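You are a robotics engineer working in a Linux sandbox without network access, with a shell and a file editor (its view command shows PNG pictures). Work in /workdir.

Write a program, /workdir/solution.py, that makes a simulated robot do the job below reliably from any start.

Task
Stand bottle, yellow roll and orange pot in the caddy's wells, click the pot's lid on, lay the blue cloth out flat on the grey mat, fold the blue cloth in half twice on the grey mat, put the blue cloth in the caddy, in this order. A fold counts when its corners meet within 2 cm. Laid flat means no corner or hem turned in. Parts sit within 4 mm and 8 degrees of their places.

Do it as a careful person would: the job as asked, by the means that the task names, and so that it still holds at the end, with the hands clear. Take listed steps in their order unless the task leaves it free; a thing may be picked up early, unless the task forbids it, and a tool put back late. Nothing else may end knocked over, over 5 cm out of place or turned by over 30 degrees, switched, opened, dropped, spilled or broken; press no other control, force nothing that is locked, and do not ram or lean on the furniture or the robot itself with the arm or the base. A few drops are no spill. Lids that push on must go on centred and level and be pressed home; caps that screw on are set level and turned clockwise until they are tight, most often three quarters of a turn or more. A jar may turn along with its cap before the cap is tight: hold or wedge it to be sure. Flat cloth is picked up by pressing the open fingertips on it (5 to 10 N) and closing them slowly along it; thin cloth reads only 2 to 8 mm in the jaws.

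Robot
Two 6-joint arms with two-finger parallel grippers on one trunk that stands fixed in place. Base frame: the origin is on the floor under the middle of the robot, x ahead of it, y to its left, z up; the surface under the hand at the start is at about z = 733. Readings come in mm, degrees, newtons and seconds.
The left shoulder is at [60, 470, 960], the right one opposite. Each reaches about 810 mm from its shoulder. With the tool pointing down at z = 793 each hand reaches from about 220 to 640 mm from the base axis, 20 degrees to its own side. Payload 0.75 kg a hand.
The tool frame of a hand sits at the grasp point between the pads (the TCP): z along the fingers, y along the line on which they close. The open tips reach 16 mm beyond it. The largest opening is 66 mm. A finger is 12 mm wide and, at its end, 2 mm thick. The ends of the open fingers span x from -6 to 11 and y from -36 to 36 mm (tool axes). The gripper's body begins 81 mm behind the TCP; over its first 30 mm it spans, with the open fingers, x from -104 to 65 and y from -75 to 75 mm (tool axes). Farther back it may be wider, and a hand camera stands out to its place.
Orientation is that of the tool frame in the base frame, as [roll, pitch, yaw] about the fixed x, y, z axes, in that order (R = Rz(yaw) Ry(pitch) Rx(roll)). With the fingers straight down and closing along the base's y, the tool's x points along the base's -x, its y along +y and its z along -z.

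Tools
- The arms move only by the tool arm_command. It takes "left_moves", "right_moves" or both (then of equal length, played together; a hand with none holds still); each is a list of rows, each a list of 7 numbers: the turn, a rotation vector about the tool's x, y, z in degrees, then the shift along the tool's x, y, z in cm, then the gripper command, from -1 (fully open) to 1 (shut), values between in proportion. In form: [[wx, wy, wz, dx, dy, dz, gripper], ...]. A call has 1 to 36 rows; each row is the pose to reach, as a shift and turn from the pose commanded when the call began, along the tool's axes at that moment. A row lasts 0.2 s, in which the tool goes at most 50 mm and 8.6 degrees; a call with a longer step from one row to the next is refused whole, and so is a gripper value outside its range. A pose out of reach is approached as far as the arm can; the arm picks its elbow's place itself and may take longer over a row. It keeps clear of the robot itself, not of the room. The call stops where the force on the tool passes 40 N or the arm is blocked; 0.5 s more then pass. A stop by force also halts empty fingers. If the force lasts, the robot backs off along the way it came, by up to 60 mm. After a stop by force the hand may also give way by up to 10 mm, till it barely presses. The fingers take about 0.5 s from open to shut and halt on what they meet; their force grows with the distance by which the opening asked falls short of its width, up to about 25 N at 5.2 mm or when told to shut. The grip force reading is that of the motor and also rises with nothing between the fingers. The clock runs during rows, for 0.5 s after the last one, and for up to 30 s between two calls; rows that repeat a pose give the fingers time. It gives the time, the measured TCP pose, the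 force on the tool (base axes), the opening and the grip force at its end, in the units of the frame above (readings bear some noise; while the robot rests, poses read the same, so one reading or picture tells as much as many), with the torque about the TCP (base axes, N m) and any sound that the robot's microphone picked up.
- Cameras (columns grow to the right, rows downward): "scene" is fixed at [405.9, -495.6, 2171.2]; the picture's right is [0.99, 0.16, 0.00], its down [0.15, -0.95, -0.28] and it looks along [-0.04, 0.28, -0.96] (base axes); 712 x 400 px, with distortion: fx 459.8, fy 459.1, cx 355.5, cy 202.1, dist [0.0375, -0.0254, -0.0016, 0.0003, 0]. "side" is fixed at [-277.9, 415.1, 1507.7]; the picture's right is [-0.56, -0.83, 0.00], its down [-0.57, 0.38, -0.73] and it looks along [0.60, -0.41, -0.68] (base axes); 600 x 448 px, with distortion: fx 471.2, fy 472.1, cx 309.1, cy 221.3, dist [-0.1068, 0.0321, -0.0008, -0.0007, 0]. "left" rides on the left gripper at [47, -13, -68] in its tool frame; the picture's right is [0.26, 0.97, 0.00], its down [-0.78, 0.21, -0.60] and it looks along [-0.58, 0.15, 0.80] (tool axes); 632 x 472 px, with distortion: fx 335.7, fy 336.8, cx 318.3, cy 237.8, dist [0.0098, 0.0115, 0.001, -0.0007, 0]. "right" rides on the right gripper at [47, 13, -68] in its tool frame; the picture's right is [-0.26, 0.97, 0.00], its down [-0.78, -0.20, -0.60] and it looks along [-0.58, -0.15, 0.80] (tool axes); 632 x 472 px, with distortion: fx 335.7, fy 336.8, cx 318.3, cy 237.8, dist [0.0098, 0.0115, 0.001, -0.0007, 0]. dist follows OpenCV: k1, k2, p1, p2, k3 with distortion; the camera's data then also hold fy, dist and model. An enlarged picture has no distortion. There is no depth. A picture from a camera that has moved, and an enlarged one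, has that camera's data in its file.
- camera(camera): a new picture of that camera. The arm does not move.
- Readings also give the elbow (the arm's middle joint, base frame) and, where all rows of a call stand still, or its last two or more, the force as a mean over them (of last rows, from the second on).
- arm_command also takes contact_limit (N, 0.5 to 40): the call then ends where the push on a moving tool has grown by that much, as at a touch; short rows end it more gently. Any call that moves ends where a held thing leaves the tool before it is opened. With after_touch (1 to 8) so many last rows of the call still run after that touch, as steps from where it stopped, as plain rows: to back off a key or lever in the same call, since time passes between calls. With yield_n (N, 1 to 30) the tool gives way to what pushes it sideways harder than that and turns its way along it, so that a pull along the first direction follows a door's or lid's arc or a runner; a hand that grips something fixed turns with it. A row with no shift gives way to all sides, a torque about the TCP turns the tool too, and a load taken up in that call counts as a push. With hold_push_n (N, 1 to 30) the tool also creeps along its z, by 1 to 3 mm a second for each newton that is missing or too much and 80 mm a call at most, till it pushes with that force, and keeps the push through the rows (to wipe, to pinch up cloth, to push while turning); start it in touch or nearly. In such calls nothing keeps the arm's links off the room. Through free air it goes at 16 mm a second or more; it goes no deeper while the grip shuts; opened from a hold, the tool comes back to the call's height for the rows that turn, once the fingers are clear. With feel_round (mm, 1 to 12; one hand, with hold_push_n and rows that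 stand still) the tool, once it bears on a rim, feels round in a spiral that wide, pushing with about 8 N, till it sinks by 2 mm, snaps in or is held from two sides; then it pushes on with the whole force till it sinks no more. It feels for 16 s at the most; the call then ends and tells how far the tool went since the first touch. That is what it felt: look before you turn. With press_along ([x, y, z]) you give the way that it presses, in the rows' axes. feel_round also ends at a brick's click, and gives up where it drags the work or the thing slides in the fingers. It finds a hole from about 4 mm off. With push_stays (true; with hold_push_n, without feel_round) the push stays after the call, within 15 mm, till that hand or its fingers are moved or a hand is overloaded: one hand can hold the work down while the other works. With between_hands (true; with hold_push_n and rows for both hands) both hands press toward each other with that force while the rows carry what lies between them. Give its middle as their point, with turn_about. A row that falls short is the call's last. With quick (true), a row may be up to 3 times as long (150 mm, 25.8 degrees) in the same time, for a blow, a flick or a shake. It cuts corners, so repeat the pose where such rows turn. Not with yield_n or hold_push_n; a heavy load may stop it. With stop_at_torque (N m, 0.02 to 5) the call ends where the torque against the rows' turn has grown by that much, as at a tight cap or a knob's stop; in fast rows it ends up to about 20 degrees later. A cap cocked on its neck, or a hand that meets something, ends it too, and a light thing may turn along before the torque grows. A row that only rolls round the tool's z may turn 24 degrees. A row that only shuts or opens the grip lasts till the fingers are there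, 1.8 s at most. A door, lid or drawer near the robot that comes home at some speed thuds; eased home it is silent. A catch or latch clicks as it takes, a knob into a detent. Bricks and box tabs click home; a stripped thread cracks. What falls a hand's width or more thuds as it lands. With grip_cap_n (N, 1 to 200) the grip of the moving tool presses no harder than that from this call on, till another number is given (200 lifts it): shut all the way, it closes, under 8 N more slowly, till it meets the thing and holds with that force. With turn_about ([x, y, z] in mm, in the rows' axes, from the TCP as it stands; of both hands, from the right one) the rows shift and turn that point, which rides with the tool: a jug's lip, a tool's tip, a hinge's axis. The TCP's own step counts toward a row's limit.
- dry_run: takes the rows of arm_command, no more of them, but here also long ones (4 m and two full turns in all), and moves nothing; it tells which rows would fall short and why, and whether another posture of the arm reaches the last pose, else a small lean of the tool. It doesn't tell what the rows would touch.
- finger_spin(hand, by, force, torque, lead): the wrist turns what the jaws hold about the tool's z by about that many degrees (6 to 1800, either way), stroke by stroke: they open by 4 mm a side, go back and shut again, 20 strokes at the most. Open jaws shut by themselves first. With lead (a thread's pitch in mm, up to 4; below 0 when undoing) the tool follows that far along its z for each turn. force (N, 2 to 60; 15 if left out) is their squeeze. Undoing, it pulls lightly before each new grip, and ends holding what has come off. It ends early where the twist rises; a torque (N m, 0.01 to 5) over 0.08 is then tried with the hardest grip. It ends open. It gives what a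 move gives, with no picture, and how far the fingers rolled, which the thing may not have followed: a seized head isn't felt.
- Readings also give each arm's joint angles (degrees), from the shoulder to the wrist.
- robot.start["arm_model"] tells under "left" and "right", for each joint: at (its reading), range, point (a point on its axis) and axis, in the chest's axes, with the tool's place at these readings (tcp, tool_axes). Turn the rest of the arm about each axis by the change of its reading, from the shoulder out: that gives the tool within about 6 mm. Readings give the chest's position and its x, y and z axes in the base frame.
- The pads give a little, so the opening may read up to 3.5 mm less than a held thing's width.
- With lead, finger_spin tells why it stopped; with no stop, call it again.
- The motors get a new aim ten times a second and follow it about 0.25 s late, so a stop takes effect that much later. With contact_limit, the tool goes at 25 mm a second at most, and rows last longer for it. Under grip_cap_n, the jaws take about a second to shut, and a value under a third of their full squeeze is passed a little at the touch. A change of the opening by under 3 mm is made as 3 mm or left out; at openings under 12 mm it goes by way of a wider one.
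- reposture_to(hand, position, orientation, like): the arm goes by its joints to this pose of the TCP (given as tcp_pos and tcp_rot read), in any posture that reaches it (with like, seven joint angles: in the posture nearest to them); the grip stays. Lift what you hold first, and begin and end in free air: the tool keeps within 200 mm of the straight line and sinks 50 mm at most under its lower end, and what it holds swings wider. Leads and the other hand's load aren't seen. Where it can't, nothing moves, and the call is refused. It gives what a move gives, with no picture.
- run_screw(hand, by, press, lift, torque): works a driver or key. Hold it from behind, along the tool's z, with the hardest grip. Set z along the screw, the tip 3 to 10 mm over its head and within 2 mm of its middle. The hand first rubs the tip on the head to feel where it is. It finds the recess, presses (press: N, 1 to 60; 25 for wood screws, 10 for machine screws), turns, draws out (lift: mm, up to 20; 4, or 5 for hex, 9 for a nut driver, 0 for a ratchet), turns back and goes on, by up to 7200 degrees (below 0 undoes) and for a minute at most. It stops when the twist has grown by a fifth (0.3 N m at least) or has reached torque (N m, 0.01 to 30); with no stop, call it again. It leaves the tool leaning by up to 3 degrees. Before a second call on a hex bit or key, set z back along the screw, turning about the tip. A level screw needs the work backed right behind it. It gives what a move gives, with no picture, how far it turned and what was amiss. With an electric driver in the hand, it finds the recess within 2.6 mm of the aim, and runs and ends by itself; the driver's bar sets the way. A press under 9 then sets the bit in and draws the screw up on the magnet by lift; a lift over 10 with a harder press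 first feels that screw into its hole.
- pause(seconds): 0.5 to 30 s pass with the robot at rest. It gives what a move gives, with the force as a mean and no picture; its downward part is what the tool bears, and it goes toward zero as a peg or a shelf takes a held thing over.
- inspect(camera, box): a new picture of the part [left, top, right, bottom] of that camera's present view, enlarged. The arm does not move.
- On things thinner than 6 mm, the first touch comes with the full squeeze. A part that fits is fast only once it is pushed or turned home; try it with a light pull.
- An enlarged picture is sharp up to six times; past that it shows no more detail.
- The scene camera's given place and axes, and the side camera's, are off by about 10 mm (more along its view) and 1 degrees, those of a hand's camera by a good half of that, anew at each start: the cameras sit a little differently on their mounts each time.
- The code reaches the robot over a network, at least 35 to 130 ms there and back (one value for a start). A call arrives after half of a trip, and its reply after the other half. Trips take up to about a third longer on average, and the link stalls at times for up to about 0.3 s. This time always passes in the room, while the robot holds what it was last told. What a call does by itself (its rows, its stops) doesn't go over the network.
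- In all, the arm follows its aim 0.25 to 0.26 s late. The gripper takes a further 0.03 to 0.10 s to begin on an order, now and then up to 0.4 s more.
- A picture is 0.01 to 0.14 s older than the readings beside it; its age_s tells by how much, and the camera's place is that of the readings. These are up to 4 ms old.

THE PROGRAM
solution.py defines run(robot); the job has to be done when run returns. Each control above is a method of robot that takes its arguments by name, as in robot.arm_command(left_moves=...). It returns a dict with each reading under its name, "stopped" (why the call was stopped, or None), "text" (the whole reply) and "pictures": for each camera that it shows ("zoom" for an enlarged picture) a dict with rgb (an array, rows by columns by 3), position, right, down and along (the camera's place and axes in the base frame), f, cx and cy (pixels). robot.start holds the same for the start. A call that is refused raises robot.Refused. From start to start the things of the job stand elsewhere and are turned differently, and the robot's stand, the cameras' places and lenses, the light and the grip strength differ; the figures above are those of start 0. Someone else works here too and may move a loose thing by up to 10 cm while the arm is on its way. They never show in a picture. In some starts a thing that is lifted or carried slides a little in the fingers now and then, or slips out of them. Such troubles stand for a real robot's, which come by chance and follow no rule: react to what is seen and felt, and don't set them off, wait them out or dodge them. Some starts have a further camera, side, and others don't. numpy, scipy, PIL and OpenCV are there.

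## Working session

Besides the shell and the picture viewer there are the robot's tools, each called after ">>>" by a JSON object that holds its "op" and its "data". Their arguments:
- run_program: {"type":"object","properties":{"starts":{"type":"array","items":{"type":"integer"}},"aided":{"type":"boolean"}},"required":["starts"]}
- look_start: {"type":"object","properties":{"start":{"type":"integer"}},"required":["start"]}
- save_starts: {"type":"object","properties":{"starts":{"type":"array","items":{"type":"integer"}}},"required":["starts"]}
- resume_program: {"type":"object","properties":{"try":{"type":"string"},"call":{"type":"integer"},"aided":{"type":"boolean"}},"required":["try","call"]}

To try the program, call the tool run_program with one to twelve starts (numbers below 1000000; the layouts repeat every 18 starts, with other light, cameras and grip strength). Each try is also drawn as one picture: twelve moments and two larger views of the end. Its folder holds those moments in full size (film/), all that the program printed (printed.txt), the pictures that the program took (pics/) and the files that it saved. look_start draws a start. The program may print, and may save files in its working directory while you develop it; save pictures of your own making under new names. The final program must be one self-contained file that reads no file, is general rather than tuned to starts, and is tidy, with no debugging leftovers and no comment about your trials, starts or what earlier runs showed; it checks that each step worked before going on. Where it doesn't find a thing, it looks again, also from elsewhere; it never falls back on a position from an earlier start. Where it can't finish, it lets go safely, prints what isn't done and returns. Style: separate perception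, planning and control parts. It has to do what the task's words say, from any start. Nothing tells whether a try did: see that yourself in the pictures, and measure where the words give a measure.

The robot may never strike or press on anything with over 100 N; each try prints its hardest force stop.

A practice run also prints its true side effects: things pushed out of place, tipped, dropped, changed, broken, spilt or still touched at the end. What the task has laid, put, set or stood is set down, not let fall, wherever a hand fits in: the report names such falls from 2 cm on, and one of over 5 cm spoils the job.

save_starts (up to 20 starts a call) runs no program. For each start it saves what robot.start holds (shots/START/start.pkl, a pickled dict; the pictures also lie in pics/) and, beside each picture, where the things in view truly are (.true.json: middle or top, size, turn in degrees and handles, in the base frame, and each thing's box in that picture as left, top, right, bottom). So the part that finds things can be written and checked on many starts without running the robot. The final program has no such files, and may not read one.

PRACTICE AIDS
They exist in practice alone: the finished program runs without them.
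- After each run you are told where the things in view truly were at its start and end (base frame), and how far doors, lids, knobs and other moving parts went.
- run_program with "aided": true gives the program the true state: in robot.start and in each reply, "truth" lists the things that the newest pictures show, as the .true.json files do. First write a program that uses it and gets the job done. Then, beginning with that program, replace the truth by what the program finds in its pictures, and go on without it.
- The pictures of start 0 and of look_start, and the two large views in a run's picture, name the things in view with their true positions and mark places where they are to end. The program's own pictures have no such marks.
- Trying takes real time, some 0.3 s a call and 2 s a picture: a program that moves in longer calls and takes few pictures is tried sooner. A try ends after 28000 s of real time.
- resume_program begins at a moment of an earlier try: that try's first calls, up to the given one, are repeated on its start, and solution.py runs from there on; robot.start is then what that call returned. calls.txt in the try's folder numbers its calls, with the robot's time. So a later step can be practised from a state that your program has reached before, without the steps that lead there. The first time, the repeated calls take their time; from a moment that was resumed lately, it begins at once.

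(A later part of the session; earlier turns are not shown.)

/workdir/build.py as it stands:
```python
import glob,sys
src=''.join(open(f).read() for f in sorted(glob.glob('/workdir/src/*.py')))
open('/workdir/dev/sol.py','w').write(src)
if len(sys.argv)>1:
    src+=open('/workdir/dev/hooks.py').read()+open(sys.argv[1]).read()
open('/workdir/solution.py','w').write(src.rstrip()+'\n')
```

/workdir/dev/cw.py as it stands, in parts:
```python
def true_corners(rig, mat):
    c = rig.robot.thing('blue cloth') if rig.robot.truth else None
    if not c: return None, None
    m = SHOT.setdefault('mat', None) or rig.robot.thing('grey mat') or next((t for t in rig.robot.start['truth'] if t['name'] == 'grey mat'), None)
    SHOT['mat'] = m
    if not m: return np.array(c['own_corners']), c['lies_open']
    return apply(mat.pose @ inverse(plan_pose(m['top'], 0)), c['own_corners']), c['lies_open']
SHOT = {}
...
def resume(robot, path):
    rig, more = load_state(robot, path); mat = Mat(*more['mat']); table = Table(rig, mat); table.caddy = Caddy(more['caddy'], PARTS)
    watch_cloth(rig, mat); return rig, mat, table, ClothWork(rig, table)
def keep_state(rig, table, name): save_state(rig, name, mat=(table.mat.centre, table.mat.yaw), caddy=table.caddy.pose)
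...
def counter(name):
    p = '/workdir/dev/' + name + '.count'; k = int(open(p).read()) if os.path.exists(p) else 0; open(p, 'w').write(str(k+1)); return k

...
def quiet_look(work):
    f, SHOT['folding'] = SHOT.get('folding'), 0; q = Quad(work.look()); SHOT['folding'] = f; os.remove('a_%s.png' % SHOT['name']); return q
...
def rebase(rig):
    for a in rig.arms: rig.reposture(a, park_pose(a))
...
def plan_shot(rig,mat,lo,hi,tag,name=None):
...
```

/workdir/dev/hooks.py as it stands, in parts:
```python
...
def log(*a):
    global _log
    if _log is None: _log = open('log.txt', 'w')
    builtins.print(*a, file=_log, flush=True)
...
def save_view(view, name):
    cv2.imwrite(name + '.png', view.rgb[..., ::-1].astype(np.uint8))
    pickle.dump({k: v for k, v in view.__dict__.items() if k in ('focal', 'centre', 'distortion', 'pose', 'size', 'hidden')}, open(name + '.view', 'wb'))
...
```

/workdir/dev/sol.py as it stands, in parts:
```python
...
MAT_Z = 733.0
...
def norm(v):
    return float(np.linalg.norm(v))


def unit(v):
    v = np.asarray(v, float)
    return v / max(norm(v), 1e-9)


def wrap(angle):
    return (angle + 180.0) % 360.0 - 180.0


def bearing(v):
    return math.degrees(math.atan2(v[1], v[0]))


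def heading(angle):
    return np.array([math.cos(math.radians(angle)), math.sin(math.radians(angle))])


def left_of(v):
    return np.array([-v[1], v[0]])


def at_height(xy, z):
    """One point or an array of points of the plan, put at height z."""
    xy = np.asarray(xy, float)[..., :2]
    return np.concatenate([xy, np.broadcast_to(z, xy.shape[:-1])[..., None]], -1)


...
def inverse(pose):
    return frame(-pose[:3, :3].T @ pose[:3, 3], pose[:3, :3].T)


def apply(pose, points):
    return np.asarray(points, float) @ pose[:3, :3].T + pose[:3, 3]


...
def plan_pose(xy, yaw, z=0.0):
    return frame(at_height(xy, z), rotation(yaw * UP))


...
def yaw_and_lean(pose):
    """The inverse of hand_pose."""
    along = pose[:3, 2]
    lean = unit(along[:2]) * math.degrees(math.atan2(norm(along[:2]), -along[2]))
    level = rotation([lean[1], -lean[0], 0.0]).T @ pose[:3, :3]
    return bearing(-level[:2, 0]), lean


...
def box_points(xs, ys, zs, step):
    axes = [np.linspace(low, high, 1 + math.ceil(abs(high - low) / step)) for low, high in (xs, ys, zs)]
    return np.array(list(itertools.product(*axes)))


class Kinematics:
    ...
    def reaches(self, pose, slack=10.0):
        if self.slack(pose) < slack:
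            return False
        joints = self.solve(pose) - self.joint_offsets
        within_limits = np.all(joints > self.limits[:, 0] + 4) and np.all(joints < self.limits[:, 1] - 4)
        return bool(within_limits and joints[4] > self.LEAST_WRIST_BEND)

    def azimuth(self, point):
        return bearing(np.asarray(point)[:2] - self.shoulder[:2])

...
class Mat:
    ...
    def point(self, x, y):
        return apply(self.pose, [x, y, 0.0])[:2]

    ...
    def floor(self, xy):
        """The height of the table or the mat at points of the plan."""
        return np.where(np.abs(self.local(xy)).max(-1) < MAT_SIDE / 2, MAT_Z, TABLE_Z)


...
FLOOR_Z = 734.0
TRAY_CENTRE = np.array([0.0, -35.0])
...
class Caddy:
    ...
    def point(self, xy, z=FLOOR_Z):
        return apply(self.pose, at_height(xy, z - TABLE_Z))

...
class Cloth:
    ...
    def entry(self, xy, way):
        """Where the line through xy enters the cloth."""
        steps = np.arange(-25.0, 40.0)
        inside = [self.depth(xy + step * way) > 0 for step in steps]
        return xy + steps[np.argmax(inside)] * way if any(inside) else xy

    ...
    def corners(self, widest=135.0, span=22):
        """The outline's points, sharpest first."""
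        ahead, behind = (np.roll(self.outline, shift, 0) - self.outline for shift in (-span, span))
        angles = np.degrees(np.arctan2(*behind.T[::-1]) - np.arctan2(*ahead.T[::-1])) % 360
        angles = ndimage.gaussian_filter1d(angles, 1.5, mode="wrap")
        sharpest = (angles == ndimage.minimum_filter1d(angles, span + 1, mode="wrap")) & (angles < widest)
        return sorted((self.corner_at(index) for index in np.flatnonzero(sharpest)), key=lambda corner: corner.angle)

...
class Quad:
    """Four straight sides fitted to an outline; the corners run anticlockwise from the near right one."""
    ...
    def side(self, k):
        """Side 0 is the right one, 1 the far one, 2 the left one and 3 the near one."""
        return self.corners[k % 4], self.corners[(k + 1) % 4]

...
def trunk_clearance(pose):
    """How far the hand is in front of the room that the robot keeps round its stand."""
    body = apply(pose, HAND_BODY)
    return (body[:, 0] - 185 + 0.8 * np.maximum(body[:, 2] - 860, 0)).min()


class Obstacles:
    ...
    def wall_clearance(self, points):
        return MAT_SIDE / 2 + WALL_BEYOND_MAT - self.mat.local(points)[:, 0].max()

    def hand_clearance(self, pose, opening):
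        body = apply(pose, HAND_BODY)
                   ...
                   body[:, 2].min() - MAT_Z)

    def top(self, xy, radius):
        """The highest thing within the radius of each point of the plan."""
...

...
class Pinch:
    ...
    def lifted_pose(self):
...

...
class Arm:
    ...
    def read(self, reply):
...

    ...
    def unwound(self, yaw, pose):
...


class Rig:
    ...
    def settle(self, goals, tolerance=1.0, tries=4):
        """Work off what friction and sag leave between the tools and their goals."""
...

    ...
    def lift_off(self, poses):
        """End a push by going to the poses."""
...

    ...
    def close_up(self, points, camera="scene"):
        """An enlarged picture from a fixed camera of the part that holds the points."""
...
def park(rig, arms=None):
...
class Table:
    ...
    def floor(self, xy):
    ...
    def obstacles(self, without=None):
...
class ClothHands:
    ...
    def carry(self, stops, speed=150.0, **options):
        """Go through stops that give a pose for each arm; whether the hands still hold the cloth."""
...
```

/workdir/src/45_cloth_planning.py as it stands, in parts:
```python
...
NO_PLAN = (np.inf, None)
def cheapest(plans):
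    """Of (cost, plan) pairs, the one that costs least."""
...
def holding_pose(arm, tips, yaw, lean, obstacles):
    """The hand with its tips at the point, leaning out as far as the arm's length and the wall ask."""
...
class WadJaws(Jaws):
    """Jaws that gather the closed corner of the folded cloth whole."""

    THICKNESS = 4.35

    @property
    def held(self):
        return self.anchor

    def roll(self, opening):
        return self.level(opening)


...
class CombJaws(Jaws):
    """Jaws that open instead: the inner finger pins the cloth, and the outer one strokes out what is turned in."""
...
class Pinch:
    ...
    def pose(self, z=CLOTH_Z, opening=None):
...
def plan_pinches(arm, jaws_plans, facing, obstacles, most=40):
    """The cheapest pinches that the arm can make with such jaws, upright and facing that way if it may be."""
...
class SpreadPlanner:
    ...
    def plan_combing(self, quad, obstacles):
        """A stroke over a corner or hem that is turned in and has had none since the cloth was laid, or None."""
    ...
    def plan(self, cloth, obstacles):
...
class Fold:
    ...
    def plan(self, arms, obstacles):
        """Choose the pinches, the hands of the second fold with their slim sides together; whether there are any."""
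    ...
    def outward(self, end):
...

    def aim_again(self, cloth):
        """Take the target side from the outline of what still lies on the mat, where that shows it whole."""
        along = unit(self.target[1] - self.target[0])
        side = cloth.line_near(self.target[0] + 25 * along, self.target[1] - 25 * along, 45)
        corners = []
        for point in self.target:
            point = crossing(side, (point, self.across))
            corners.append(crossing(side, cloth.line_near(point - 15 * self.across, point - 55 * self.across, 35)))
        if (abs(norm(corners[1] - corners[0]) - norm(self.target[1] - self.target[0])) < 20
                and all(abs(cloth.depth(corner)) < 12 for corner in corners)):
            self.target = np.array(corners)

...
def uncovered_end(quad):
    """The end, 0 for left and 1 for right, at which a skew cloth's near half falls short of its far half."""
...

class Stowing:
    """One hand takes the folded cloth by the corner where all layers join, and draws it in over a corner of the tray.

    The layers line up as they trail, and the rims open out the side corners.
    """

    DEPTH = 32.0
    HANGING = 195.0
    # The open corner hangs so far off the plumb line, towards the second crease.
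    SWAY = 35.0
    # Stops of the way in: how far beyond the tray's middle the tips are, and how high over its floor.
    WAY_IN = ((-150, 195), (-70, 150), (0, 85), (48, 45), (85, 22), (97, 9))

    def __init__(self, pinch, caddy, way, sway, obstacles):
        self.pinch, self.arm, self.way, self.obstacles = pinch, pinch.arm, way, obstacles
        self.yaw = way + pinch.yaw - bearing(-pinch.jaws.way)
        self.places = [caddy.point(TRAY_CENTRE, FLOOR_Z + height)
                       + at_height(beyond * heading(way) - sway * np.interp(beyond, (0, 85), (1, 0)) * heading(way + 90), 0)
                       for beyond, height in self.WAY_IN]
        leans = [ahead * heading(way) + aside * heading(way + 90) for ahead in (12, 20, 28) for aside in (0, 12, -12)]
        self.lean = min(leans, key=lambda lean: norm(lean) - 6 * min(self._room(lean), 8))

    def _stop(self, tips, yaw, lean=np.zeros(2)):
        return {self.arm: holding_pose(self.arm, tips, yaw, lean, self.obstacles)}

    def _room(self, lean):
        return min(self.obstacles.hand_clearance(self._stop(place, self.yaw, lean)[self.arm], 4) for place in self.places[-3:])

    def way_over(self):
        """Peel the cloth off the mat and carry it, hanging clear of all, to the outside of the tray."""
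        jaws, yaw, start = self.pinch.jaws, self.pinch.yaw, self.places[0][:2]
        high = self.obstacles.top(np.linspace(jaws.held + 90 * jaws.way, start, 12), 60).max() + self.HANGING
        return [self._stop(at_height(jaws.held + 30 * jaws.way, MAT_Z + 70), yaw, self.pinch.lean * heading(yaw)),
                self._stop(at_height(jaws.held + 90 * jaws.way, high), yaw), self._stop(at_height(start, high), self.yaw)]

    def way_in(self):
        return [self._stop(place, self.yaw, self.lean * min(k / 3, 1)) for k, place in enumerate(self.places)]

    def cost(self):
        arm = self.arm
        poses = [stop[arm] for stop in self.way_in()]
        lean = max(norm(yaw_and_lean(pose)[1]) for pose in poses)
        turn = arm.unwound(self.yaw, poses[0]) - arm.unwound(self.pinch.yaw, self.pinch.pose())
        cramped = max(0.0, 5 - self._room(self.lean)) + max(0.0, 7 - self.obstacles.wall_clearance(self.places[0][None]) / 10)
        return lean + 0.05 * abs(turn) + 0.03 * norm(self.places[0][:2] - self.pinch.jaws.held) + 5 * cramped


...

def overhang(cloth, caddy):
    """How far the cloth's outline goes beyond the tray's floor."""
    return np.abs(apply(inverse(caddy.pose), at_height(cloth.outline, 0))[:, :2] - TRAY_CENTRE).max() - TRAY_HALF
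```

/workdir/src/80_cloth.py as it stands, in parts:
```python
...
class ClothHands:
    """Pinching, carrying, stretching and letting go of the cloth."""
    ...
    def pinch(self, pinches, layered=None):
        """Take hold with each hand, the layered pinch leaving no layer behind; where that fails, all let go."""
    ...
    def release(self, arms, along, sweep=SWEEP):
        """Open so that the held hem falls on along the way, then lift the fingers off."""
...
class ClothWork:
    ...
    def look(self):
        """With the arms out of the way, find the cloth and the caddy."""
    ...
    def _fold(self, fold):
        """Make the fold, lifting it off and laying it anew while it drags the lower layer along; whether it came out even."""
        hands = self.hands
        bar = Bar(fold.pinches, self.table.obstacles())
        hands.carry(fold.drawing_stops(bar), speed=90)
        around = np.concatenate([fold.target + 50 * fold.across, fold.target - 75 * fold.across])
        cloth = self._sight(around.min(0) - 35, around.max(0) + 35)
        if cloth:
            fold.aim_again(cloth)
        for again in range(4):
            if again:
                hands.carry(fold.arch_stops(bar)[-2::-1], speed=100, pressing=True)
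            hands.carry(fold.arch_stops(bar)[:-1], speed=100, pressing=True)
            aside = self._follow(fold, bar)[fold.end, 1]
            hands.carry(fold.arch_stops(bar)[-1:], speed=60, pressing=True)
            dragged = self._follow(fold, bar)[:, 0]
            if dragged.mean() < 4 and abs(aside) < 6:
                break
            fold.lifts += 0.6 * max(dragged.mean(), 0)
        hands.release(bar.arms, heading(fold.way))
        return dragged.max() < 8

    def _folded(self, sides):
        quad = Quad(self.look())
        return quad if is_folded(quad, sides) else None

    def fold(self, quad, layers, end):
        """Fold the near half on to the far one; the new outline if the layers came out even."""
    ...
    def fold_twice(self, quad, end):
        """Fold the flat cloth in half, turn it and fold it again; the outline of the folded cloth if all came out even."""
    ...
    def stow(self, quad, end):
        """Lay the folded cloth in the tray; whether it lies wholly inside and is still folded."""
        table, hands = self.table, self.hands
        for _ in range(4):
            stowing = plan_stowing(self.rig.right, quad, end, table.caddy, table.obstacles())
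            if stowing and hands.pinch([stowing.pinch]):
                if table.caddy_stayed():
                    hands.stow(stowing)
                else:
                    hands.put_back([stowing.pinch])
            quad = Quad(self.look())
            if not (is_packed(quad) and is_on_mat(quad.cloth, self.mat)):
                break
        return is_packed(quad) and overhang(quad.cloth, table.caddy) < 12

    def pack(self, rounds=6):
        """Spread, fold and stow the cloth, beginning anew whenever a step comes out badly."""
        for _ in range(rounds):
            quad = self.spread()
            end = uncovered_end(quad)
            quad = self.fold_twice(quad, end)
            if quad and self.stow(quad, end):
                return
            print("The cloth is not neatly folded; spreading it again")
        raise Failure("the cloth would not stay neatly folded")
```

```bash
cd /workdir; cp -r src src_bak8; cat src/10_geometry.py | sed -n 95,208p; cat src/60_setup.py; cat dev/hooks.py
```

```text
    along = pose[:3, 2]
    lean = unit(along[:2]) * math.degrees(math.atan2(norm(along[:2]), -along[2]))
    level = rotation([lean[1], -lean[0], 0.0]).T @ pose[:3, :3]
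    return bearing(-level[:2, 0]), lean


def pose_gap(a, b):
    return norm(a[:3, 3] - b[:3, 3]), norm(rotation_vector(a[:3, :3].T @ b[:3, :3]))


def blend(a, b, share):
    turn = rotation(share * rotation_vector(b[:3, :3] @ a[:3, :3].T))
    return frame(a[:3, 3] + share * (b[:3, 3] - a[:3, 3]), turn @ a[:3, :3])


def rectangle(half_x, half_y):
    return np.array([[half_x, half_y], [-half_x, half_y], [-half_x, -half_y], [half_x, -half_y]], float)


def plan_grid(low, high, step):
    """Points of the plan; the first index runs along x, the second along y."""
    return np.stack(np.meshgrid(np.arange(low[0], high[0], step), np.arange(low[1], high[1], step), indexing="ij"), -1)


def box_points(xs, ys, zs, step):
    axes = [np.linspace(low, high, 1 + math.ceil(abs(high - low) / step)) for low, high in (xs, ys, zs)]
    return np.array(list(itertools.product(*axes)))


class Kinematics:
    """One arm's joint chain, with the offsets by which its motors misread it."""

    LEAST_WRIST_BEND = 10.0
    JOINTS = [0, 1, 3, 4, 5, 6]

    def __init__(self, model, chest):
        self.rest = np.array(model["at"], float)[self.JOINTS]
        self.limits = np.array(model["range"], float)[self.JOINTS]
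        self.points = apply(chest, model["point"])[self.JOINTS]
        self.axes = np.array([unit(chest[:3, :3] @ model["axis"][j]) for j in self.JOINTS])
        tool_axes = Rotation.from_matrix(np.array(model["tool_axes"]).T).as_matrix()
        self.tool = chest @ frame(model["tcp"], tool_axes)
        self.shoulder, self.elbow, self.wrist = self.points[[1, 2, 4]]
        self.upper = norm(self.elbow - self.shoulder)
        self.fore = norm(self.wrist - self.elbow)
        self.hand = norm(self.tool[:3, 3] - self.wrist)
        self.rest_angles = self._link_angles(self.tool)
        self.signs = np.array([np.sign(self.axes[0, 2]), 1, 1,
                               np.sign(self.axes[3] @ (self.wrist - self.elbow)), 1,
                               np.sign(self.axes[5] @ self.tool[:3, 2])])
        self.joint_offsets = np.zeros(6)
        self.base_offset = np.zeros(3)

    def forward(self, joints):
        pose = np.eye(4)
        for axis, point, angle in zip(self.axes, self.points, joints - self.rest):
            turn = rotation(axis * angle)
            pose = pose @ frame(point - turn @ point, turn)
        return pose @ self.tool

    def _link_angles(self, pose):
        """Azimuth, shoulder, elbow, forearm roll, wrist bend and tool roll, elbow up."""
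        reach = pose[:3, 3] - self.hand * pose[:3, 2] - self.shoulder
        span = min(norm(reach), self.upper + self.fore - 1e-6)
        azimuth = bearing(reach)
        rise = math.degrees(math.atan2(reach[2], norm(reach[:2])))
        opening = math.degrees(math.acos(np.clip(
            (self.upper ** 2 + span ** 2 - self.fore ** 2) / (2 * self.upper * span), -1, 1)))
        bend = 180 - math.degrees(math.acos(np.clip(
            (self.upper ** 2 + self.fore ** 2 - span ** 2) / (2 * self.upper * self.fore), -1, 1)))
        forearm = rotation(azimuth * UP) @ rotation([0, bend - rise - opening, 0])
        wrist = forearm.T @ pose[:3, :3]
        along = wrist[:, 2]
        roll = math.degrees(math.atan2(along[1], -along[2]))
        pitch = math.degrees(math.acos(np.clip(along[0], -1, 1)))
        if abs(roll) > 110:
            roll, pitch = wrap(roll + 180), -pitch
        rest = (rotation([roll, 0, 0]) @ rotation([0, pitch, 0])).T @ wrist
        spin = math.degrees(math.atan2(rest[2, 1], rest[1, 1]))
        return np.array([azimuth, -rise - opening, bend, roll, pitch, spin])

    def solve(self, pose):
        """Joint angles that truly put the tool at the pose."""
        angles = self._link_angles(shifted(pose, -self.base_offset))
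        return wrap(self.rest + self.signs * (angles - self.rest_angles))

    def shoulder_to_wrist(self, pose):
        return pose[:3, 3] - self.hand * pose[:3, 2] - self.base_offset - self.shoulder

    def slack(self, pose):
        """How far the wrist is from the stretched arm's length, in mm."""
        return self.upper + self.fore - norm(self.shoulder_to_wrist(pose))

    def reaches(self, pose, slack=10.0):
        if self.slack(pose) < slack:
            return False
        joints = self.solve(pose) - self.joint_offsets
        within_limits = np.all(joints > self.limits[:, 0] + 4) and np.all(joints < self.limits[:, 1] - 4)
        return bool(within_limits and joints[4] > self.LEAST_WRIST_BEND)

    def azimuth(self, point):
        return bearing(np.asarray(point)[:2] - self.shoulder[:2])

    def true_pose(self, read_pose, joints):
        drift = self.forward(joints + self.joint_offsets) @ inverse(self.forward(joints))
        return shifted(drift @ read_pose, self.base_offset)

    def motor_pose(self, pose, lead=0.0):
        """The pose to command for the given true one, with the joints led on by some degrees."""
        joints = self.solve(pose)
        drift = self.forward(joints - self.joint_offsets + lead) @ inverse(self.forward(joints))
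        return drift @ shifted(pose, -self.base_offset)


# =============================================================================
# Control: getting ready
# =============================================================================

def park_pose(arm):
    """Folded back over the robot's own stand, out of the fixed cameras' way."""
    return hand_pose([150.0, arm.side * 215.0, 1010.0], -arm.side * 75.0)


def park(rig, arms=None):
    goals = {arm: park_pose(arm) for arm in arms or rig.arms if pose_gap(arm.aim, park_pose(arm))[0] > 30}
    if goals:
        rig.travel(goals)


def gauge_poses(arm, mat):
    """Poses, as varied as the work's, from which the hand's camera sees the mat's edges."""
    poses = []
    for x, y, z, yaw, lean, towards in ((-150, 150, 985, 0, 0, 0), (-70, 200, 930, -75, 5, 0),
                                        (-30, 120, 880, -115, 25, -20), (-10, 40, 950, 0, 30, 10),
                                        (-90, 10, 900, 75, 15, -20), (-140, 60, 850, 35, 0, 0)):
        position = at_height(mat.point(x, arm.side * y), z)
        azimuth = arm.kinematics.azimuth(position)
        pose = hand_pose(position, azimuth + arm.side * yaw, lean * heading(azimuth + arm.side * towards))
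        while arm.kinematics.slack(pose) < 25:
            pose = shifted(pose, at_height(-10 * heading(azimuth), 0))
        poses.append(pose)
    return poses


def calibrate(rig):
    """Find the mat, and gauge both arms and the fixed cameras on it."""
    park(rig)
    mat = find_mat(rig.overview())
    if mat is None:
        raise Failure("the grey mat was not found")
    gauges = []
    for arm in rig.arms:
        glimpses = []
        for pose in gauge_poses(arm, mat):
            rig.go(arm, pose, speed=200, opening=FULL_OPENING, rest=2)
            glimpses.append(rig.glimpse(arm))
        park(rig, [arm])
        gauges.append(ArmGauge(arm.kinematics, arm.mount, glimpses))
    mounts, mat, shares = fit_arms(gauges, mat)
    if min(shares) < 0.5:
        raise Failure("the arms could not be gauged on the mat")
    for arm, mount in zip(rig.arms, mounts):
        arm.mount, arm.aim = mount, arm.pose
    for camera, whole in list(rig.fixed_views.items()):
        view = rig.close_up(np.concatenate([mat.corners + d for d in at_height(rectangle(35, 35), 0)]), camera)
        rough = find_mat(view)
        fit = rough and fit_fixed_camera(view, rough, 40.0)
        if fit:
            whole.pose = mat.pose @ inverse(fit[1].pose) @ fit[0]
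        elif camera == "scene":
            raise Failure("the scene camera could not be gauged on the mat")
        else:
            del rig.fixed_views[camera]
    return mat



import pickle, time, os, builtins
np.set_printoptions(precision=1, suppress=True, linewidth=170)
_log = None
def log(*a):
    global _log
    if _log is None: _log = open('log.txt', 'w')
    builtins.print(*a, file=_log, flush=True)
class Spy:
    def __init__(s, robot, start=None):
        s._r = robot; s.start = start or robot.start; s.Refused = robot.Refused; s.truth = robot.start.get('truth'); s.n = 0; s.t0 = time.time(); s.rec = []
    def __getattr__(s, name):
        f = getattr(s._r, name)
        def g(**k):
            r = f(**k); s.n += 1; s.last = r; s.rec.append((name, k, {a: b for a, b in r.items() if a not in ('pictures', 'truth')}))
            if r.get('truth'): s.truth = r['truth']
            pass
            extra = [l for l in r['text'].splitlines() if name not in ('camera', 'inspect', 'dry_run') and not l.startswith(('time', 'left_', 'right_', 'chest', 'left joints', 'right joints', 'stops so far'))]
            if extra: log('   [text]', s.n, extra)
            return r
        return g
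    def thing(s, name):
        t = [t for t in s.truth if t['name'] == name]
        return t[0] if t else None
def save_state(rig, name='state', **more):
    robot, rig.robot = rig.robot, None
    st = dict(arms=[(a.kinematics.joint_offsets, a.kinematics.base_offset, a.mount, a.command, a.aim_opening, a.aim, a.drive, a.bias) for a in rig.arms],
              fixed={k: v.pose for k, v in rig.fixed_views.items()}, start=robot.start, n=robot.n, more=more)
    rig.robot = robot
    pickle.dump(st, open(name + '.pkl', 'wb')); log('saved', name, 'at call', robot.n, 'real', round(time.time() - robot.t0))
def load_state(robot, path):
    st = pickle.load(open(path, 'rb')); now = robot.start
    spy = Spy(robot, st['start']); spy.n = st['n']; rig = Rig(spy)
    for a, v in zip(rig.arms, st['arms']):
        a.kinematics.joint_offsets, a.kinematics.base_offset, a.mount, a.command, a.aim_opening, a.aim, a.drive, a.bias = v
    for k in list(rig.fixed_views):
        if k in st['fixed']: rig.fixed_views[k].pose = st['fixed'][k]
        else: del rig.fixed_views[k]
    rig.pause(0.5)
    return rig, st['more']
def save_view(view, name):
    cv2.imwrite(name + '.png', view.rgb[..., ::-1].astype(np.uint8))
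    pickle.dump({k: v for k, v in view.__dict__.items() if k in ('focal', 'centre', 'distortion', 'pose', 'size', 'hidden')}, open(name + '.view', 'wb'))
def corners(rig, mat):
    """true cloth corners in the program's frame"""
    rig.close_up(at_height(np.array([[230,-300],[720,-300],[720,480],[230,480.]]),733))
    c = rig.robot.thing('blue cloth'); m = [t for t in rig.robot.start['truth'] if t['name'] == 'grey mat'][0]
    return apply(mat.pose @ inverse(plan_pose(m['top'], 0)), c['own_corners']), c['lies_open']
def reach_pose(arm, p, closing, slack=15, prefer=None):
    best = None
    for yaw in (closing - 90, closing + 90):
        for lean in range(0, 46, 3):
            for sg in (1,):
                T = hand_pose(p, yaw, sg * lean * heading(yaw))
                if arm.kinematics.reaches(T, slack):
                    cost = lean + 0.1 * abs(wrap(yaw - (arm.kinematics.azimuth(p) if prefer is None else prefer)))
                    if best is None or cost < best[0]: best = (cost, T)
def air_pose(arm, p, yaw=None, least=0, slack=15):
    az = arm.kinematics.azimuth(p)
    for lean in range(least, 100, 2):
        T = hand_pose(p, az if yaw is None else yaw, lean * heading(az))
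        if arm.kinematics.reaches(T, slack): return T
    raise Failure('no air pose %s' % p)
def tip_pose(T):
    return shifted(T, -TIP_REACH * T[:3, 2])
def st(arm): return (arm.name, 'tip', apply(arm.pose, [0, 0, 16]), 'F', arm.force, 'open', arm.opening)
def pinch(rig, spots, opening=40, depth=9, rows=6, tag=None):
    Ts = {}
    for a, (p, closing) in spots.items():
        T = reach_pose(a, at_height(p, 749), closing); Ts[a] = tip_pose(frame(at_height(p, 733), T[:3, :3]))
    rig.move({a: [shifted(a.aim, UP * max(0, 830 - a.aim[2, 3])), shifted(T, UP * 90), shifted(T, UP * 22)] for a, T in Ts.items()}, opening=opening)
    rig.settle({a: shifted(T, UP * 22) for a, T in Ts.items()}, 1.5)
    rig.move({a: shifted(a.aim, -UP * (22 + depth)) for a, T in Ts.items()}, speed=50)
    for a in Ts:
        log('  pressed', st(a), 'want', spots[a][0], 'lean', norm(yaw_and_lean(Ts[a])[1]))
        if tag: save_view(rig.hand_view(a), tag + '0' + a.name)
    rig.set_opening(list(Ts), 0, rows=rows)
    rig.move({a: shifted(T, UP * 40) for a, T in Ts.items()}, speed=80)
    for a in Ts:
        log('  lifted', st(a))
        if tag: save_view(rig.hand_view(a), tag + '1' + a.name)
    return Ts
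def down_pose(arm, p, yaw=None, slack=15):
    az = arm.kinematics.azimuth(p)
    for lean in range(0, 100, 2):
        T = tip_pose(hand_pose(p, az if yaw is None else yaw, lean * heading(az)))
        if arm.kinematics.reaches(T, slack): return T
    raise Failure('no pose %s' % p)
def shot(rig, mat, name, pad=30):
    save_view(rig.close_up(np.concatenate([mat.corners + d for d in at_height(rectangle(pad, pad), 0)])), name)
def trace(rig, save=True):
    """log prints and fits, and save every hand view"""
    g = globals(); g['print'] = lambda *a: log(rig.robot.n, *a)
    old = rig.hand_view
    def hv(arm):
        v = old(arm)
        if save: save_view(v, 'h%03d' % rig.robot.n)
        return v
    rig.hand_view = hv
def wrap_log(owner, name, fmt):
    g = globals(); old = g[name] if owner is None else getattr(owner, name)
    def f(*a, **k):
        r = old(*a, **k); t = fmt(r, *a)
        if t is not None: log('     .' + name, *t)
        return r
    if owner is None: g[name] = f
    else: setattr(owner, name, f)
```

```bash
cd /workdir; python3 - <<'E'
import re
p='src/45_cloth_planning.py'; s=open(p).read()
a=s.index('class Stowing:'); b=s.index('def overhang(')
s=s[:a]+'''class Stowing:
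    """One hand takes the folded cloth where the creases of its two halves lie on each other, and draws it in over a rim.

    Held there, no crease can roll, so the corners stay together.
    """

    DEPTH = 30.0
    HANGING = 150.0
    # Stops of the way in: how far beyond the tray's middle the tips are, and how high over its floor.
    WAY_IN = ((-135, 150), (-85, 122), (-25, 72), (20, 40), (42, 20), (50, 10))

    def __init__(self, pinch, caddy, way, obstacles):
        self.pinch, self.arm, self.way, self.obstacles = pinch, pinch.arm, way, obstacles
        self.yaw = way + pinch.yaw - bearing(-pinch.jaws.way)
        self.places = [caddy.point(TRAY_CENTRE, FLOOR_Z + height) + at_height(beyond * heading(way), 0)
                       for beyond, height in self.WAY_IN]
        leans = [ahead * heading(way) + aside * heading(way + 90) for ahead in (0, 12, 24) for aside in (0, 12, -12)]
        self.lean = min(leans, key=lambda lean: norm(lean) - 6 * min(self._room(lean), 8))

    def _stop(self, tips, yaw, lean=np.zeros(2)):
        return {self.arm: holding_pose(self.arm, tips, yaw, lean, self.obstacles)}

    def _room(self, lean):
        return min(self.obstacles.hand_clearance(self._stop(place, self.yaw, lean)[self.arm], 20) for place in self.places[-3:])

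    def way_over(self):
        """Peel the cloth off the mat and carry it, hanging clear of all, to the outside of the tray."""
        jaws, yaw, start = self.pinch.jaws, self.pinch.yaw, self.places[0][:2]
        high = self.obstacles.top(np.linspace(jaws.held + 60 * jaws.way, start, 12), 80).max() + self.HANGING
        return [self._stop(at_height(jaws.held + 30 * jaws.way, MAT_Z + 70), yaw, self.pinch.lean * heading(yaw)),
                self._stop(at_height(jaws.held + 60 * jaws.way, high), yaw), self._stop(at_height(start, high), self.yaw)]

    def way_in(self):
        return [self._stop(place, self.yaw, self.lean * min(k / 3, 1)) for k, place in enumerate(self.places)]

    def cost(self):
        arm = self.arm
        poses = [stop[arm] for stop in self.way_over() + self.way_in()]
        if not all(arm.kinematics.reaches(pose) and trunk_clearance(pose) > 0 for pose in poses):
            return np.inf
        lean = max(norm(yaw_and_lean(pose)[1]) for pose in poses)
        turn = arm.unwound(self.yaw, poses[3]) - arm.unwound(self.pinch.yaw, self.pinch.pose())
        cramped = max(0.0, 5 - self._room(self.lean)) + max(0.0, 7 - self.obstacles.wall_clearance(self.places[0][None]) / 10)
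        return lean + 0.05 * abs(turn) + 0.03 * norm(self.places[0][:2] - self.pinch.jaws.held) + 5 * cramped


def plan_stowing(arm, quad, caddy, obstacles):
    """The easiest stowing that doesn't come from the side of the wells, or None."""
    first, last = quad.side(0)
    inward = left_of(unit(last - first))
    jaws = [(0.0, WadJaws(quad.cloth.entry((first + last) / 2, inward), inward, Stowing.DEPTH))]
    wells = bearing(caddy.point((0, 0)) - caddy.point(TRAY_CENTRE))
    pinches = plan_pinches(arm, jaws, arm.kinematics.azimuth(at_height(first, 0)), obstacles)
    each_way_round = {pinch.yaw: (cost, pinch) for cost, pinch in reversed(pinches)}.values()
    plans = [(cost, Stowing(pinch, caddy, wells + turn, obstacles)) for cost, pinch in each_way_round for turn in (0, 90, -90)]
    return cheapest([NO_PLAN] + [(cost + plan.cost(), plan) for cost, plan in plans])[1]


'''+s[b:]
s=s.replace('''    def aim_again(self, cloth):''','''    def plan_combing(self, arms, obstacles):
        """Strokes that lay the cloth's own corners down again where the jaws have left them curled."""
        strokes = []
        for end in range(3 - self.layers):
            way = -unit(self.outward(end) + heading(self.way))
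            plans = plan_pinches(arms[end], [(0.0, CombJaws(16.0, self.target[end], way))], bearing(-self.outward(end)), obstacles, 1)
            strokes += [stroke for _, stroke in plans]
        return strokes

    def aim_again(self, cloth):''')
s=s.replace('"""Jaws that gather the closed corner of the folded cloth whole."""','"""Jaws that gather all layers at a creased side of the folded cloth."""')
open(p,'w').write(s)
p='src/80_cloth.py'; s=open(p).read()
s=s.replace('''        hands.release(bar.arms, heading(fold.way))
        return dragged.max() < 8
''','''        hands.release(bar.arms, heading(fold.way))
        park(self.rig)
        for stroke in fold.plan_combing(bar.arms, bar.obstacles):
            hands.comb(stroke)
            park(self.rig)
''')
s=s.replace("plan_stowing(self.rig.right, quad, end, table.caddy","plan_stowing(self.rig.right, quad, table.caddy")
s=s.replace("if stowing and hands.pinch([stowing.pinch]):","if stowing and hands.pinch([stowing.pinch], stowing.pinch):")
s=s.replace("end = uncovered_end(quad)","end = 0")
open(p,'w').write(s)
E
cat > dev/e80.py <<'E'
exec(open('/workdir/dev/cw.py').read())
def gaps(work,tag):
    work.rig.robot.camera(camera='scene'); C=true_corners(work.rig,work.mat)[0]; log('   ',tag,C.round().astype(int).tolist(),np.array([norm(a-b) for a,b in itertools.combinations(C,2)]).round())
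def run(robot):
    rig,mat,table,work=resume(robot,'/workdir/runs/078_start40/flat0.pkl'); rebase(rig); H=work.hands
    cb=ClothHands.comb
    def comb(h,s):
        gaps(work,'before comb'); c=s.jaws.anchor; plan_shot(rig,mat,c-70,c+70,'before'); cb(h,s); park(rig); gaps(work,'after comb'); plan_shot(rig,mat,c-70,c+70,'after')
    ClothHands.comb=comb
    SHOT['folding']=1; q=Quad(work.look())
    ClothWork._folded=lambda w,sides:Quad(w.look())
    q=work.fold_twice(q,0); keep_state(rig,table,'folded0')
E
python3 build.py dev/e80.py
```

```text
(no output)
```

>>> {"op": "resume_program", "data": {"try": "078_start40", "call": 487, "aided": true}}

```text
start 40: the program ran to its end; ended at 724 s after 118 calls; force stops 0; side effects: none; picture: runs/107_start40/film.png
truly, at the start (base frame, mm): caddy middle [445.0, -421.0, 745.0], turned 124.0 degrees; small cleaner bottle middle [378.0, 152.0, 782.0], turned -74.0 degrees; bag roll middle [413.0, 332.0, 772.0], turned -99.0 degrees; shard pot middle [305.0, 357.0, 760.0], turned 19.0 degrees; shard pot lid middle [272.0, 181.0, 743.0], turned -93.0 degrees; blue cloth middle [563.0, 232.0, 749.0], its own corners [[578.0, 329.0, 731.0], [577.0, 238.0, 731.0], [502.0, 91.0, 734.0], [646.0, 225.0, 732.0]], 27% lying open; grey mat top [425.0, -71.0, 733.0], turned -90.0 degrees; caddy top [474.0, -402.0, 734.0], turned 124.0 degrees
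truly, at the end (base frame, mm): caddy middle [445.0, -421.0, 745.0], turned 124.0 degrees; small cleaner bottle middle [403.0, -535.0, 786.0], turned -1.0 degrees; bag roll middle [320.0, -411.0, 776.0], turned -117.0 degrees; shard pot middle [360.0, -471.0, 764.0], turned -17.0 degrees; shard pot lid middle [360.0, -471.0, 801.0], turned -71.0 degrees; blue cloth middle [383.0, -10.0, 738.0], its own corners [[445.0, 67.0, 734.0], [439.0, 59.0, 744.0], [459.0, 60.0, 734.0], [444.0, 63.0, 738.0]], 26% lying open; grey mat top [425.0, -71.0, 733.0], turned -90.0 degrees; caddy top [474.0, -401.0, 734.0], turned 124.0 degrees
```

```bash
cd /workdir; cat runs/107_start40/log.txt | cut -c1-260; python3 montage.py pics/m.png 6 260 runs/107_start40/t_*.png
```

```text
LOOK 493 0.98 spread 1.01 diam 416 len [295. 288. 294. 295.] skew 2 blunt [ 2.1  1.5 -0.4  2.2] wav 2.7 c [ 14. -13.] gaps [290. 419. 294. 290. 409. 297.] [[594, -226, 734], [592, 63, 740], [301, 72, 738], [300, -224, 734]]
     .pinch l y-89 l0 -> 1.9 r y90 l4 -> 1.1
LOOK 503 0.69 spread 0.35 diam 310 len [106. 291.  97. 296.] skew 3 blunt [ 0.   1.6 -0.1  1.1] wav 1.1 c [-41. -13.] gaps [294. 386. 248. 235. 372. 290.] [[444, -226, 734], [437, 67, 741], [242, 70, 873], [247, -219, 884]]
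    before comb [[446, -229, 734], [434, 68, 734], [427, 66, 736], [441, -223, 741]] [297. 295.  10.   8. 291. 289.]
    after comb [[446, -228, 734], [433, 65, 734], [432, 63, 736], [441, -223, 741]] [293. 291.  10.   3. 288. 286.]
    before comb [[446, -228, 734], [433, 65, 734], [432, 63, 736], [441, -223, 741]] [293. 291.  10.   3. 288. 286.]
    after comb [[446, -225, 734], [433, 65, 734], [433, 63, 736], [442, -222, 739]] [290. 288.   7.   3. 287. 285.]
LOOK 539 0.5 spread 0.51 diam 325 len [149. 288. 143. 297.] skew 3 blunt [1.7 1.9 1.6 2. ] wav 6.0 c [-65. -16.] gaps [290. 288.   7.   3. 287. 285.] [[445, -224, 734], [433, 65, 734], [433, 63, 736], [441, -221, 739]]
LOOK 553 0.51 spread 0.51 diam 326 len [299. 149. 288. 146.] skew 3 blunt [3.1 1.8 1.6 1.6] wav 4.5 c [18. 64.] gaps [289. 288.   7.   2. 286. 285.] [[588, 83, 734], [301, 57, 734], [302, 58, 735], [585, 78, 739]]
     .cloth_share 0.00
     .pinch l y92 l-8 -> 1.9 r y-87 l-20 -> 2.3
LOOK 568 0.35 spread 0.19 diam 187 len [116. 149. 100. 149.] skew 6 blunt [0.  1.4 0.9 0.6] wav 1.1 c [-45.  57.] gaps [239. 242.   6.   7. 234. 237.] [[434, 68, 734], [250, 45, 885], [250, 50, 890], [432, 65, 739]]
    before comb [[454, 72, 734], [441, 59, 748], [467, 63, 734], [452, 69, 739]] [23. 16.  6. 30. 17. 17.]
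    after comb [[451, 71, 734], [445, 63, 744], [465, 64, 734], [450, 67, 738]] [14. 16.  6. 22.  9. 16.]
LOOK 605 0.26 spread 0.26 diam 204 len [145. 150. 155. 149.] skew 3 blunt [0.4 7.8 7.9 1.3] wav 1.3 c [-39.  58.] gaps [14. 16.  6. 22.  9. 16.] [[450, 71, 734], [445, 63, 744], [465, 64, 734], [450, 67, 738]]
saved folded0 at call 605 real 248
```

View /workdir/pics/m.png

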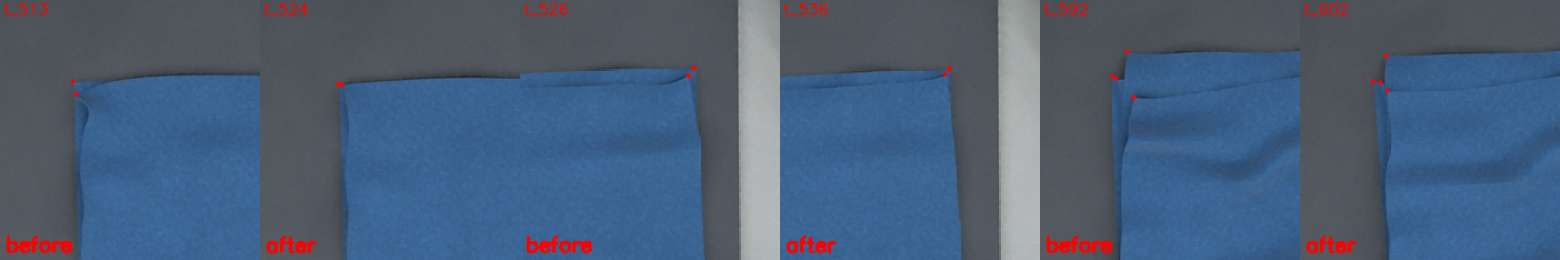

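```bash
cd /workdir; cat > dev/e81.py <<'E'
exec(open('/workdir/dev/cw.py').read())
def run(robot):
    rig,mat,table,work=resume(robot,'/workdir/runs/107_start40/folded0.pkl'); rebase(rig); H=work.hands; a=rig.right; ob=table.obstacles()
    v=counter('e81')
    q=quiet_look(work); c=table.caddy.point(TRAY_CENTRE)
    way=heading(180); pt=np.array([q.corners[2][0]-5,q.corners[2][1]-20]); j=CombJaws(16,pt,way); j.anchor=pt+56*way; j.opening=64
    H.comb(plan_pinches(rig.left,[(0,j)],-90,ob,1)[0][1]); SHOT['folding']=1; q=Quad(work.look()); plan_shot(rig,mat,q.corners.mean(0)-110,q.corners.mean(0)+110,'combed')
    s=plan_stowing(a,q,table.caddy,ob)
    F=inverse(plan_pose(c[:2],s.way,734)); log('way',s.way,'pinch',s.pinch.yaw,s.pinch.lean,s.lean)
    def show(tag):
        p=a.tips; P=box_points((p[0]-150,p[0]+150),(p[1]-150,p[1]+150),(735,p[2]),1000)
        save_view(rig.close_up(P,'side'),'s_%03d'%rig.robot.n)
        C=true_corners(rig,mat)[0]; y,l=yaw_and_lean(a.pose)
        log(tag,'tips',apply(F,p).round(),'yaw %.0f'%wrap(y-s.way),'lean',(F[:2,:2]@l).round(),apply(F,C).round().astype(int).tolist(),'gap %.0f'%max(norm(x-y) for x,y in itertools.combinations(C,2)),a.opening)
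    H.pinch([s.pinch],s.pinch); show('lifted'); H.carry(s.way_over(),speed=120); show('hang'); W=s.way_in()
    for part in (W[:3],W[3:]):
        H.carry(part,speed=70)
        if part[-1] is W[-1]: rig.settle(W[-1],2)
        show('in')
    H.release([a],heading(s.way),6.0); show('let'); SHOT['folding']=1; work.look(); plan_shot(rig,mat,c[:2]-140,c[:2]+140,'end')
E
python3 build.py dev/e81.py
```

```text
(no output)
```

>>> {"op": "resume_program", "data": {"try": "107_start40", "call": 605, "aided": true}}

```text
start 40: the program crashed; ended at 759 s after 27 calls; force stops 0; side effects: sk cloth is still touched; picture: runs/108_start40/film.png
truly, at the start (base frame, mm): caddy middle [445.0, -421.0, 745.0], turned 124.0 degrees; small cleaner bottle middle [378.0, 152.0, 782.0], turned -74.0 degrees; bag roll middle [413.0, 332.0, 772.0], turned -99.0 degrees; shard pot middle [305.0, 357.0, 760.0], turned 19.0 degrees; shard pot lid middle [272.0, 181.0, 743.0], turned -93.0 degrees; blue cloth middle [563.0, 232.0, 749.0], its own corners [[578.0, 329.0, 731.0], [577.0, 238.0, 731.0], [502.0, 91.0, 734.0], [646.0, 225.0, 732.0]], 27% lying open; grey mat top [425.0, -71.0, 733.0], turned -90.0 degrees; caddy top [474.0, -402.0, 734.0], turned 124.0 degrees
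truly, at the end (base frame, mm): caddy middle [445.0, -421.0, 745.0], turned 124.0 degrees; small cleaner bottle middle [403.0, -535.0, 786.0], turned -1.0 degrees; bag roll middle [320.0, -411.0, 776.0], turned -117.0 degrees; shard pot middle [360.0, -471.0, 764.0], turned -17.0 degrees; shard pot lid middle [360.0, -471.0, 801.0], turned -71.0 degrees; blue cloth middle [384.0, 0.0, 746.0], its own corners [[455.0, 61.0, 734.0], [452.0, 56.0, 744.0], [468.0, 53.0, 734.0], [453.0, 58.0, 737.0]], 22% lying open; grey mat top [425.0, -71.0, 733.0], turned -90.0 degrees; caddy top [474.0, -401.0, 734.0], turned 124.0 degrees
Traceback (most recent call last):
  File "solution.py", line 2867, in run
    H.pinch([s.pinch],s.pinch); show('lifted'); H.carry(s.way_over(),speed=120); show('hang'); W=s.way_in()
    ~~~~~~~^^^^^^^^^^^^^^^^^^^
  File "solution.py", line 2848, in f
    r = old(*a, **k); t = fmt(r, *a)
  File "solution.py", line 2497, in pinch
    self.rig.lift_off({p.arm: p.lifted_pose() for p in pinches if p is not layered})
    ~~~~~~~~~~~~~~~~~^^^^^^^^^^^^^^^^^^^^^^^^^^^^^^^^^^^^^^^^^^^^^^^^^^^^^^^^^^^^^^^
  File "solution.py", line 2030, in lift_off
    self.move(poses, speed=60, rest=1, pressing=True)
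    ~~~~~~~~~^^^^^^^^^^^^^^^^^^^^^^^^^^^^^^^^^^^^^^^^
  File "solution.py", line 1984, in move
    for leg in range(len(next(iter(ways.values()))) - 1):
                         ~~~~^^^^^^^^^^^^^^^^^^^^^
StopIteration
```

```bash
cd /workdir; d=$(ls -d runs/*|tail -1); cat $d/log.txt | cut -c1-260; python3 montage.py pics/m.png 4 390 $d/t_*.png $d/p_*.png $d/s_*.png
```

```text
LOOK 611 0.26 spread 0.26 diam 204
LOOK 623 0.26 spread 0.26 diam 204 len [145. 150. 155. 149.] skew 3 blunt [0.2 8.1 7.5 1.3] wav 1.8 c [-42.  51.] gaps [12. 16.  5. 21.  7. 16.] [[448, 64, 734], [444, 58, 744], [462, 57, 734], [447, 61, 738]]
way -55.71742385472126 pinch 4.143144593341702 0 [0. 0.]
     .cloth_share 0.00[ WARN:0@0.018] global loadsave.cpp:275 findDecoder imread_('runs/108_start40/s_*.png'): can't open/read file: check file path/integrity
Traceback (most recent call last):
  File "/workdir/montage.py", line 14, in <module>
    montage(sys.argv[4:],sys.argv[1],int(sys.argv[2]),int(sys.argv[3]) or None)
    ~~~~~~~^^^^^^^^^^^^^^^^^^^^^^^^^^^^^^^^^^^^^^^^^^^^^^^^^^^^^^^^^^^^^^^^^^^^
  File "/workdir/montage.py", line 4, in montage
    if w: ims=[cv2.resize(im,(w,int(im.shape[0]*w/im.shape[1])),interpolation=cv2.INTER_AREA) for im in ims]
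                                    ^^^^^^^^
AttributeError: 'NoneType' object has no attribute 'shape'
```

View /workdir/pics/m.png

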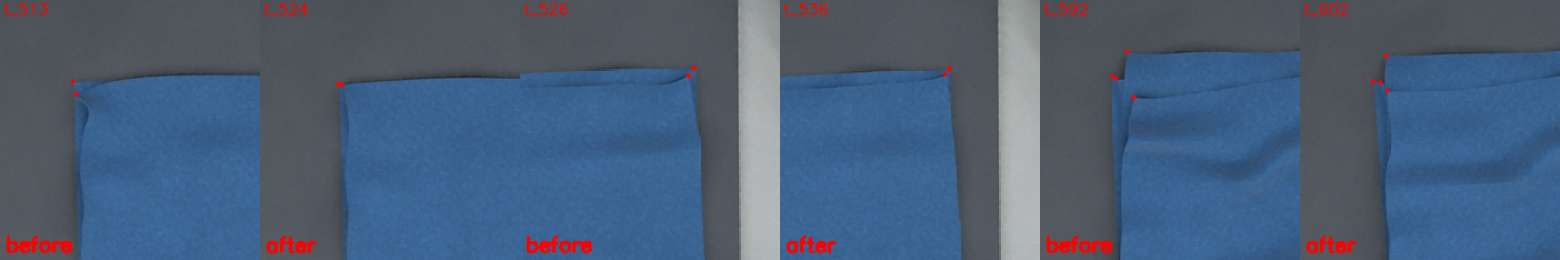

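```bash
cd /workdir; python3 - <<'E'
p='src/80_cloth.py'; s=open(p).read()
s=s.replace('''        self.rig.lift_off({p.arm: p.lifted_pose() for p in pinches if p is not layered})
''','''        if pinches != [layered]:
            self.rig.lift_off({p.arm: p.lifted_pose() for p in pinches if p is not layered})
''')
open(p,'w').write(s)
p='dev/e81.py'; s=open(p).read()
a=s.index("    way=heading(180)"); b=s.index("    s=plan_stowing")
s=s[:a]+s[b:]
open(p,'w').write(s)
E
python3 build.py dev/e81.py
```

```text
(no output)
```

>>> {"op": "resume_program", "data": {"try": "107_start40", "call": 605, "aided": true}}

```text
start 40: the program ran to its end; ended at 763 s after 31 calls; force stops 0; side effects: none; picture: runs/109_start40/film.png
truly, at the start (base frame, mm): caddy middle [445.0, -421.0, 745.0], turned 124.0 degrees; small cleaner bottle middle [378.0, 152.0, 782.0], turned -74.0 degrees; bag roll middle [413.0, 332.0, 772.0], turned -99.0 degrees; shard pot middle [305.0, 357.0, 760.0], turned 19.0 degrees; shard pot lid middle [272.0, 181.0, 743.0], turned -93.0 degrees; blue cloth middle [563.0, 232.0, 749.0], its own corners [[578.0, 329.0, 731.0], [577.0, 238.0, 731.0], [502.0, 91.0, 734.0], [646.0, 225.0, 732.0]], 27% lying open; grey mat top [425.0, -71.0, 733.0], turned -90.0 degrees; caddy top [474.0, -402.0, 734.0], turned 124.0 degrees
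truly, at the end (base frame, mm): caddy middle [445.0, -421.0, 745.0], turned 124.0 degrees; small cleaner bottle middle [403.0, -535.0, 786.0], turned -1.0 degrees; bag roll middle [320.0, -411.0, 776.0], turned -117.0 degrees; shard pot middle [360.0, -471.0, 764.0], turned -17.0 degrees; shard pot lid middle [360.0, -471.0, 801.0], turned -71.0 degrees; blue cloth middle [441.0, -376.0, 746.0], its own corners [[347.0, -297.0, 731.0], [479.0, -309.0, 756.0], [482.0, -298.0, 748.0], [351.0, -299.0, 733.0]], 32% lying open; grey mat top [425.0, -71.0, 733.0], turned -90.0 degrees; caddy top [474.0, -401.0, 734.0], turned 124.0 degrees
truly, parts that move: white order box left lid wing turns from 90 (shut) to 0 (open) degrees: 0 at the start, 0 to 0 on the way, 0 at the end; white order box left back ear turns from 90 (shut) to 0 (open) degrees: 0 at the start, 0 to 0 on the way, 0 at the end
```

```bash
cd /workdir; d=$(ls -d runs/*|tail -1); cat $d/log.txt | cut -c1-260; python3 montage.py pics/m.png 4 390 $d/p_*.png $d/s_*.png $d/t_*.png
```

```text
LOOK 611 0.26 spread 0.26 diam 204
way -55.74038416481736 pinch 3.867207497340331 0 [0. 0.]
     .cloth_share 0.00
     .pinch r y3 l0 -> 8.4
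lifted tips [-356.  131.   29.] yaw 60 lean [-11.   6.] [[-417, 239, 0], [-414, 231, 10], [-404, 248, 0], [-415, 236, 4]] gap 22 8.4
hang tips [-136.   -0.  178.] yaw 90 lean [-1.  0.] [[-191, -20, 0], [-132, 27, 41], [-123, 36, 29], [-190, -19, 3]] gap 93 8.4
in tips [-30.  -3.  69.] yaw 90 lean [-0. -0.] [[-196, -25, 1], [-139, 37, -1], [-131, 46, -2], [-194, -24, 4]] gap 96 8.4
in tips [51. -1. 10.] yaw 90 lean [ 0. -0.] [[-159, -49, -3], [-74, 55, 22], [-82, 64, 14], [-154, -45, -1]] gap 137 8.4
let tips [57.  1. 57.] yaw 90 lean [0. 0.] [[-158, -48, -3], [-74, 55, 22], [-82, 64, 14], [-154, -45, -1]] gap 136 39.5
LOOK 635 0.32 spread 0.32 diam 250 len [369. 318. 137. 111.] skew 60 blunt [  7.7 175.1   1.3  -0. ] wav 143.3 c [  38. -319.] gaps [135. 136.   5.  14. 130. 132.] [[355, -293, 731], [487, -304, 756], [490, -293, 748], [359, -295, 733]]
```

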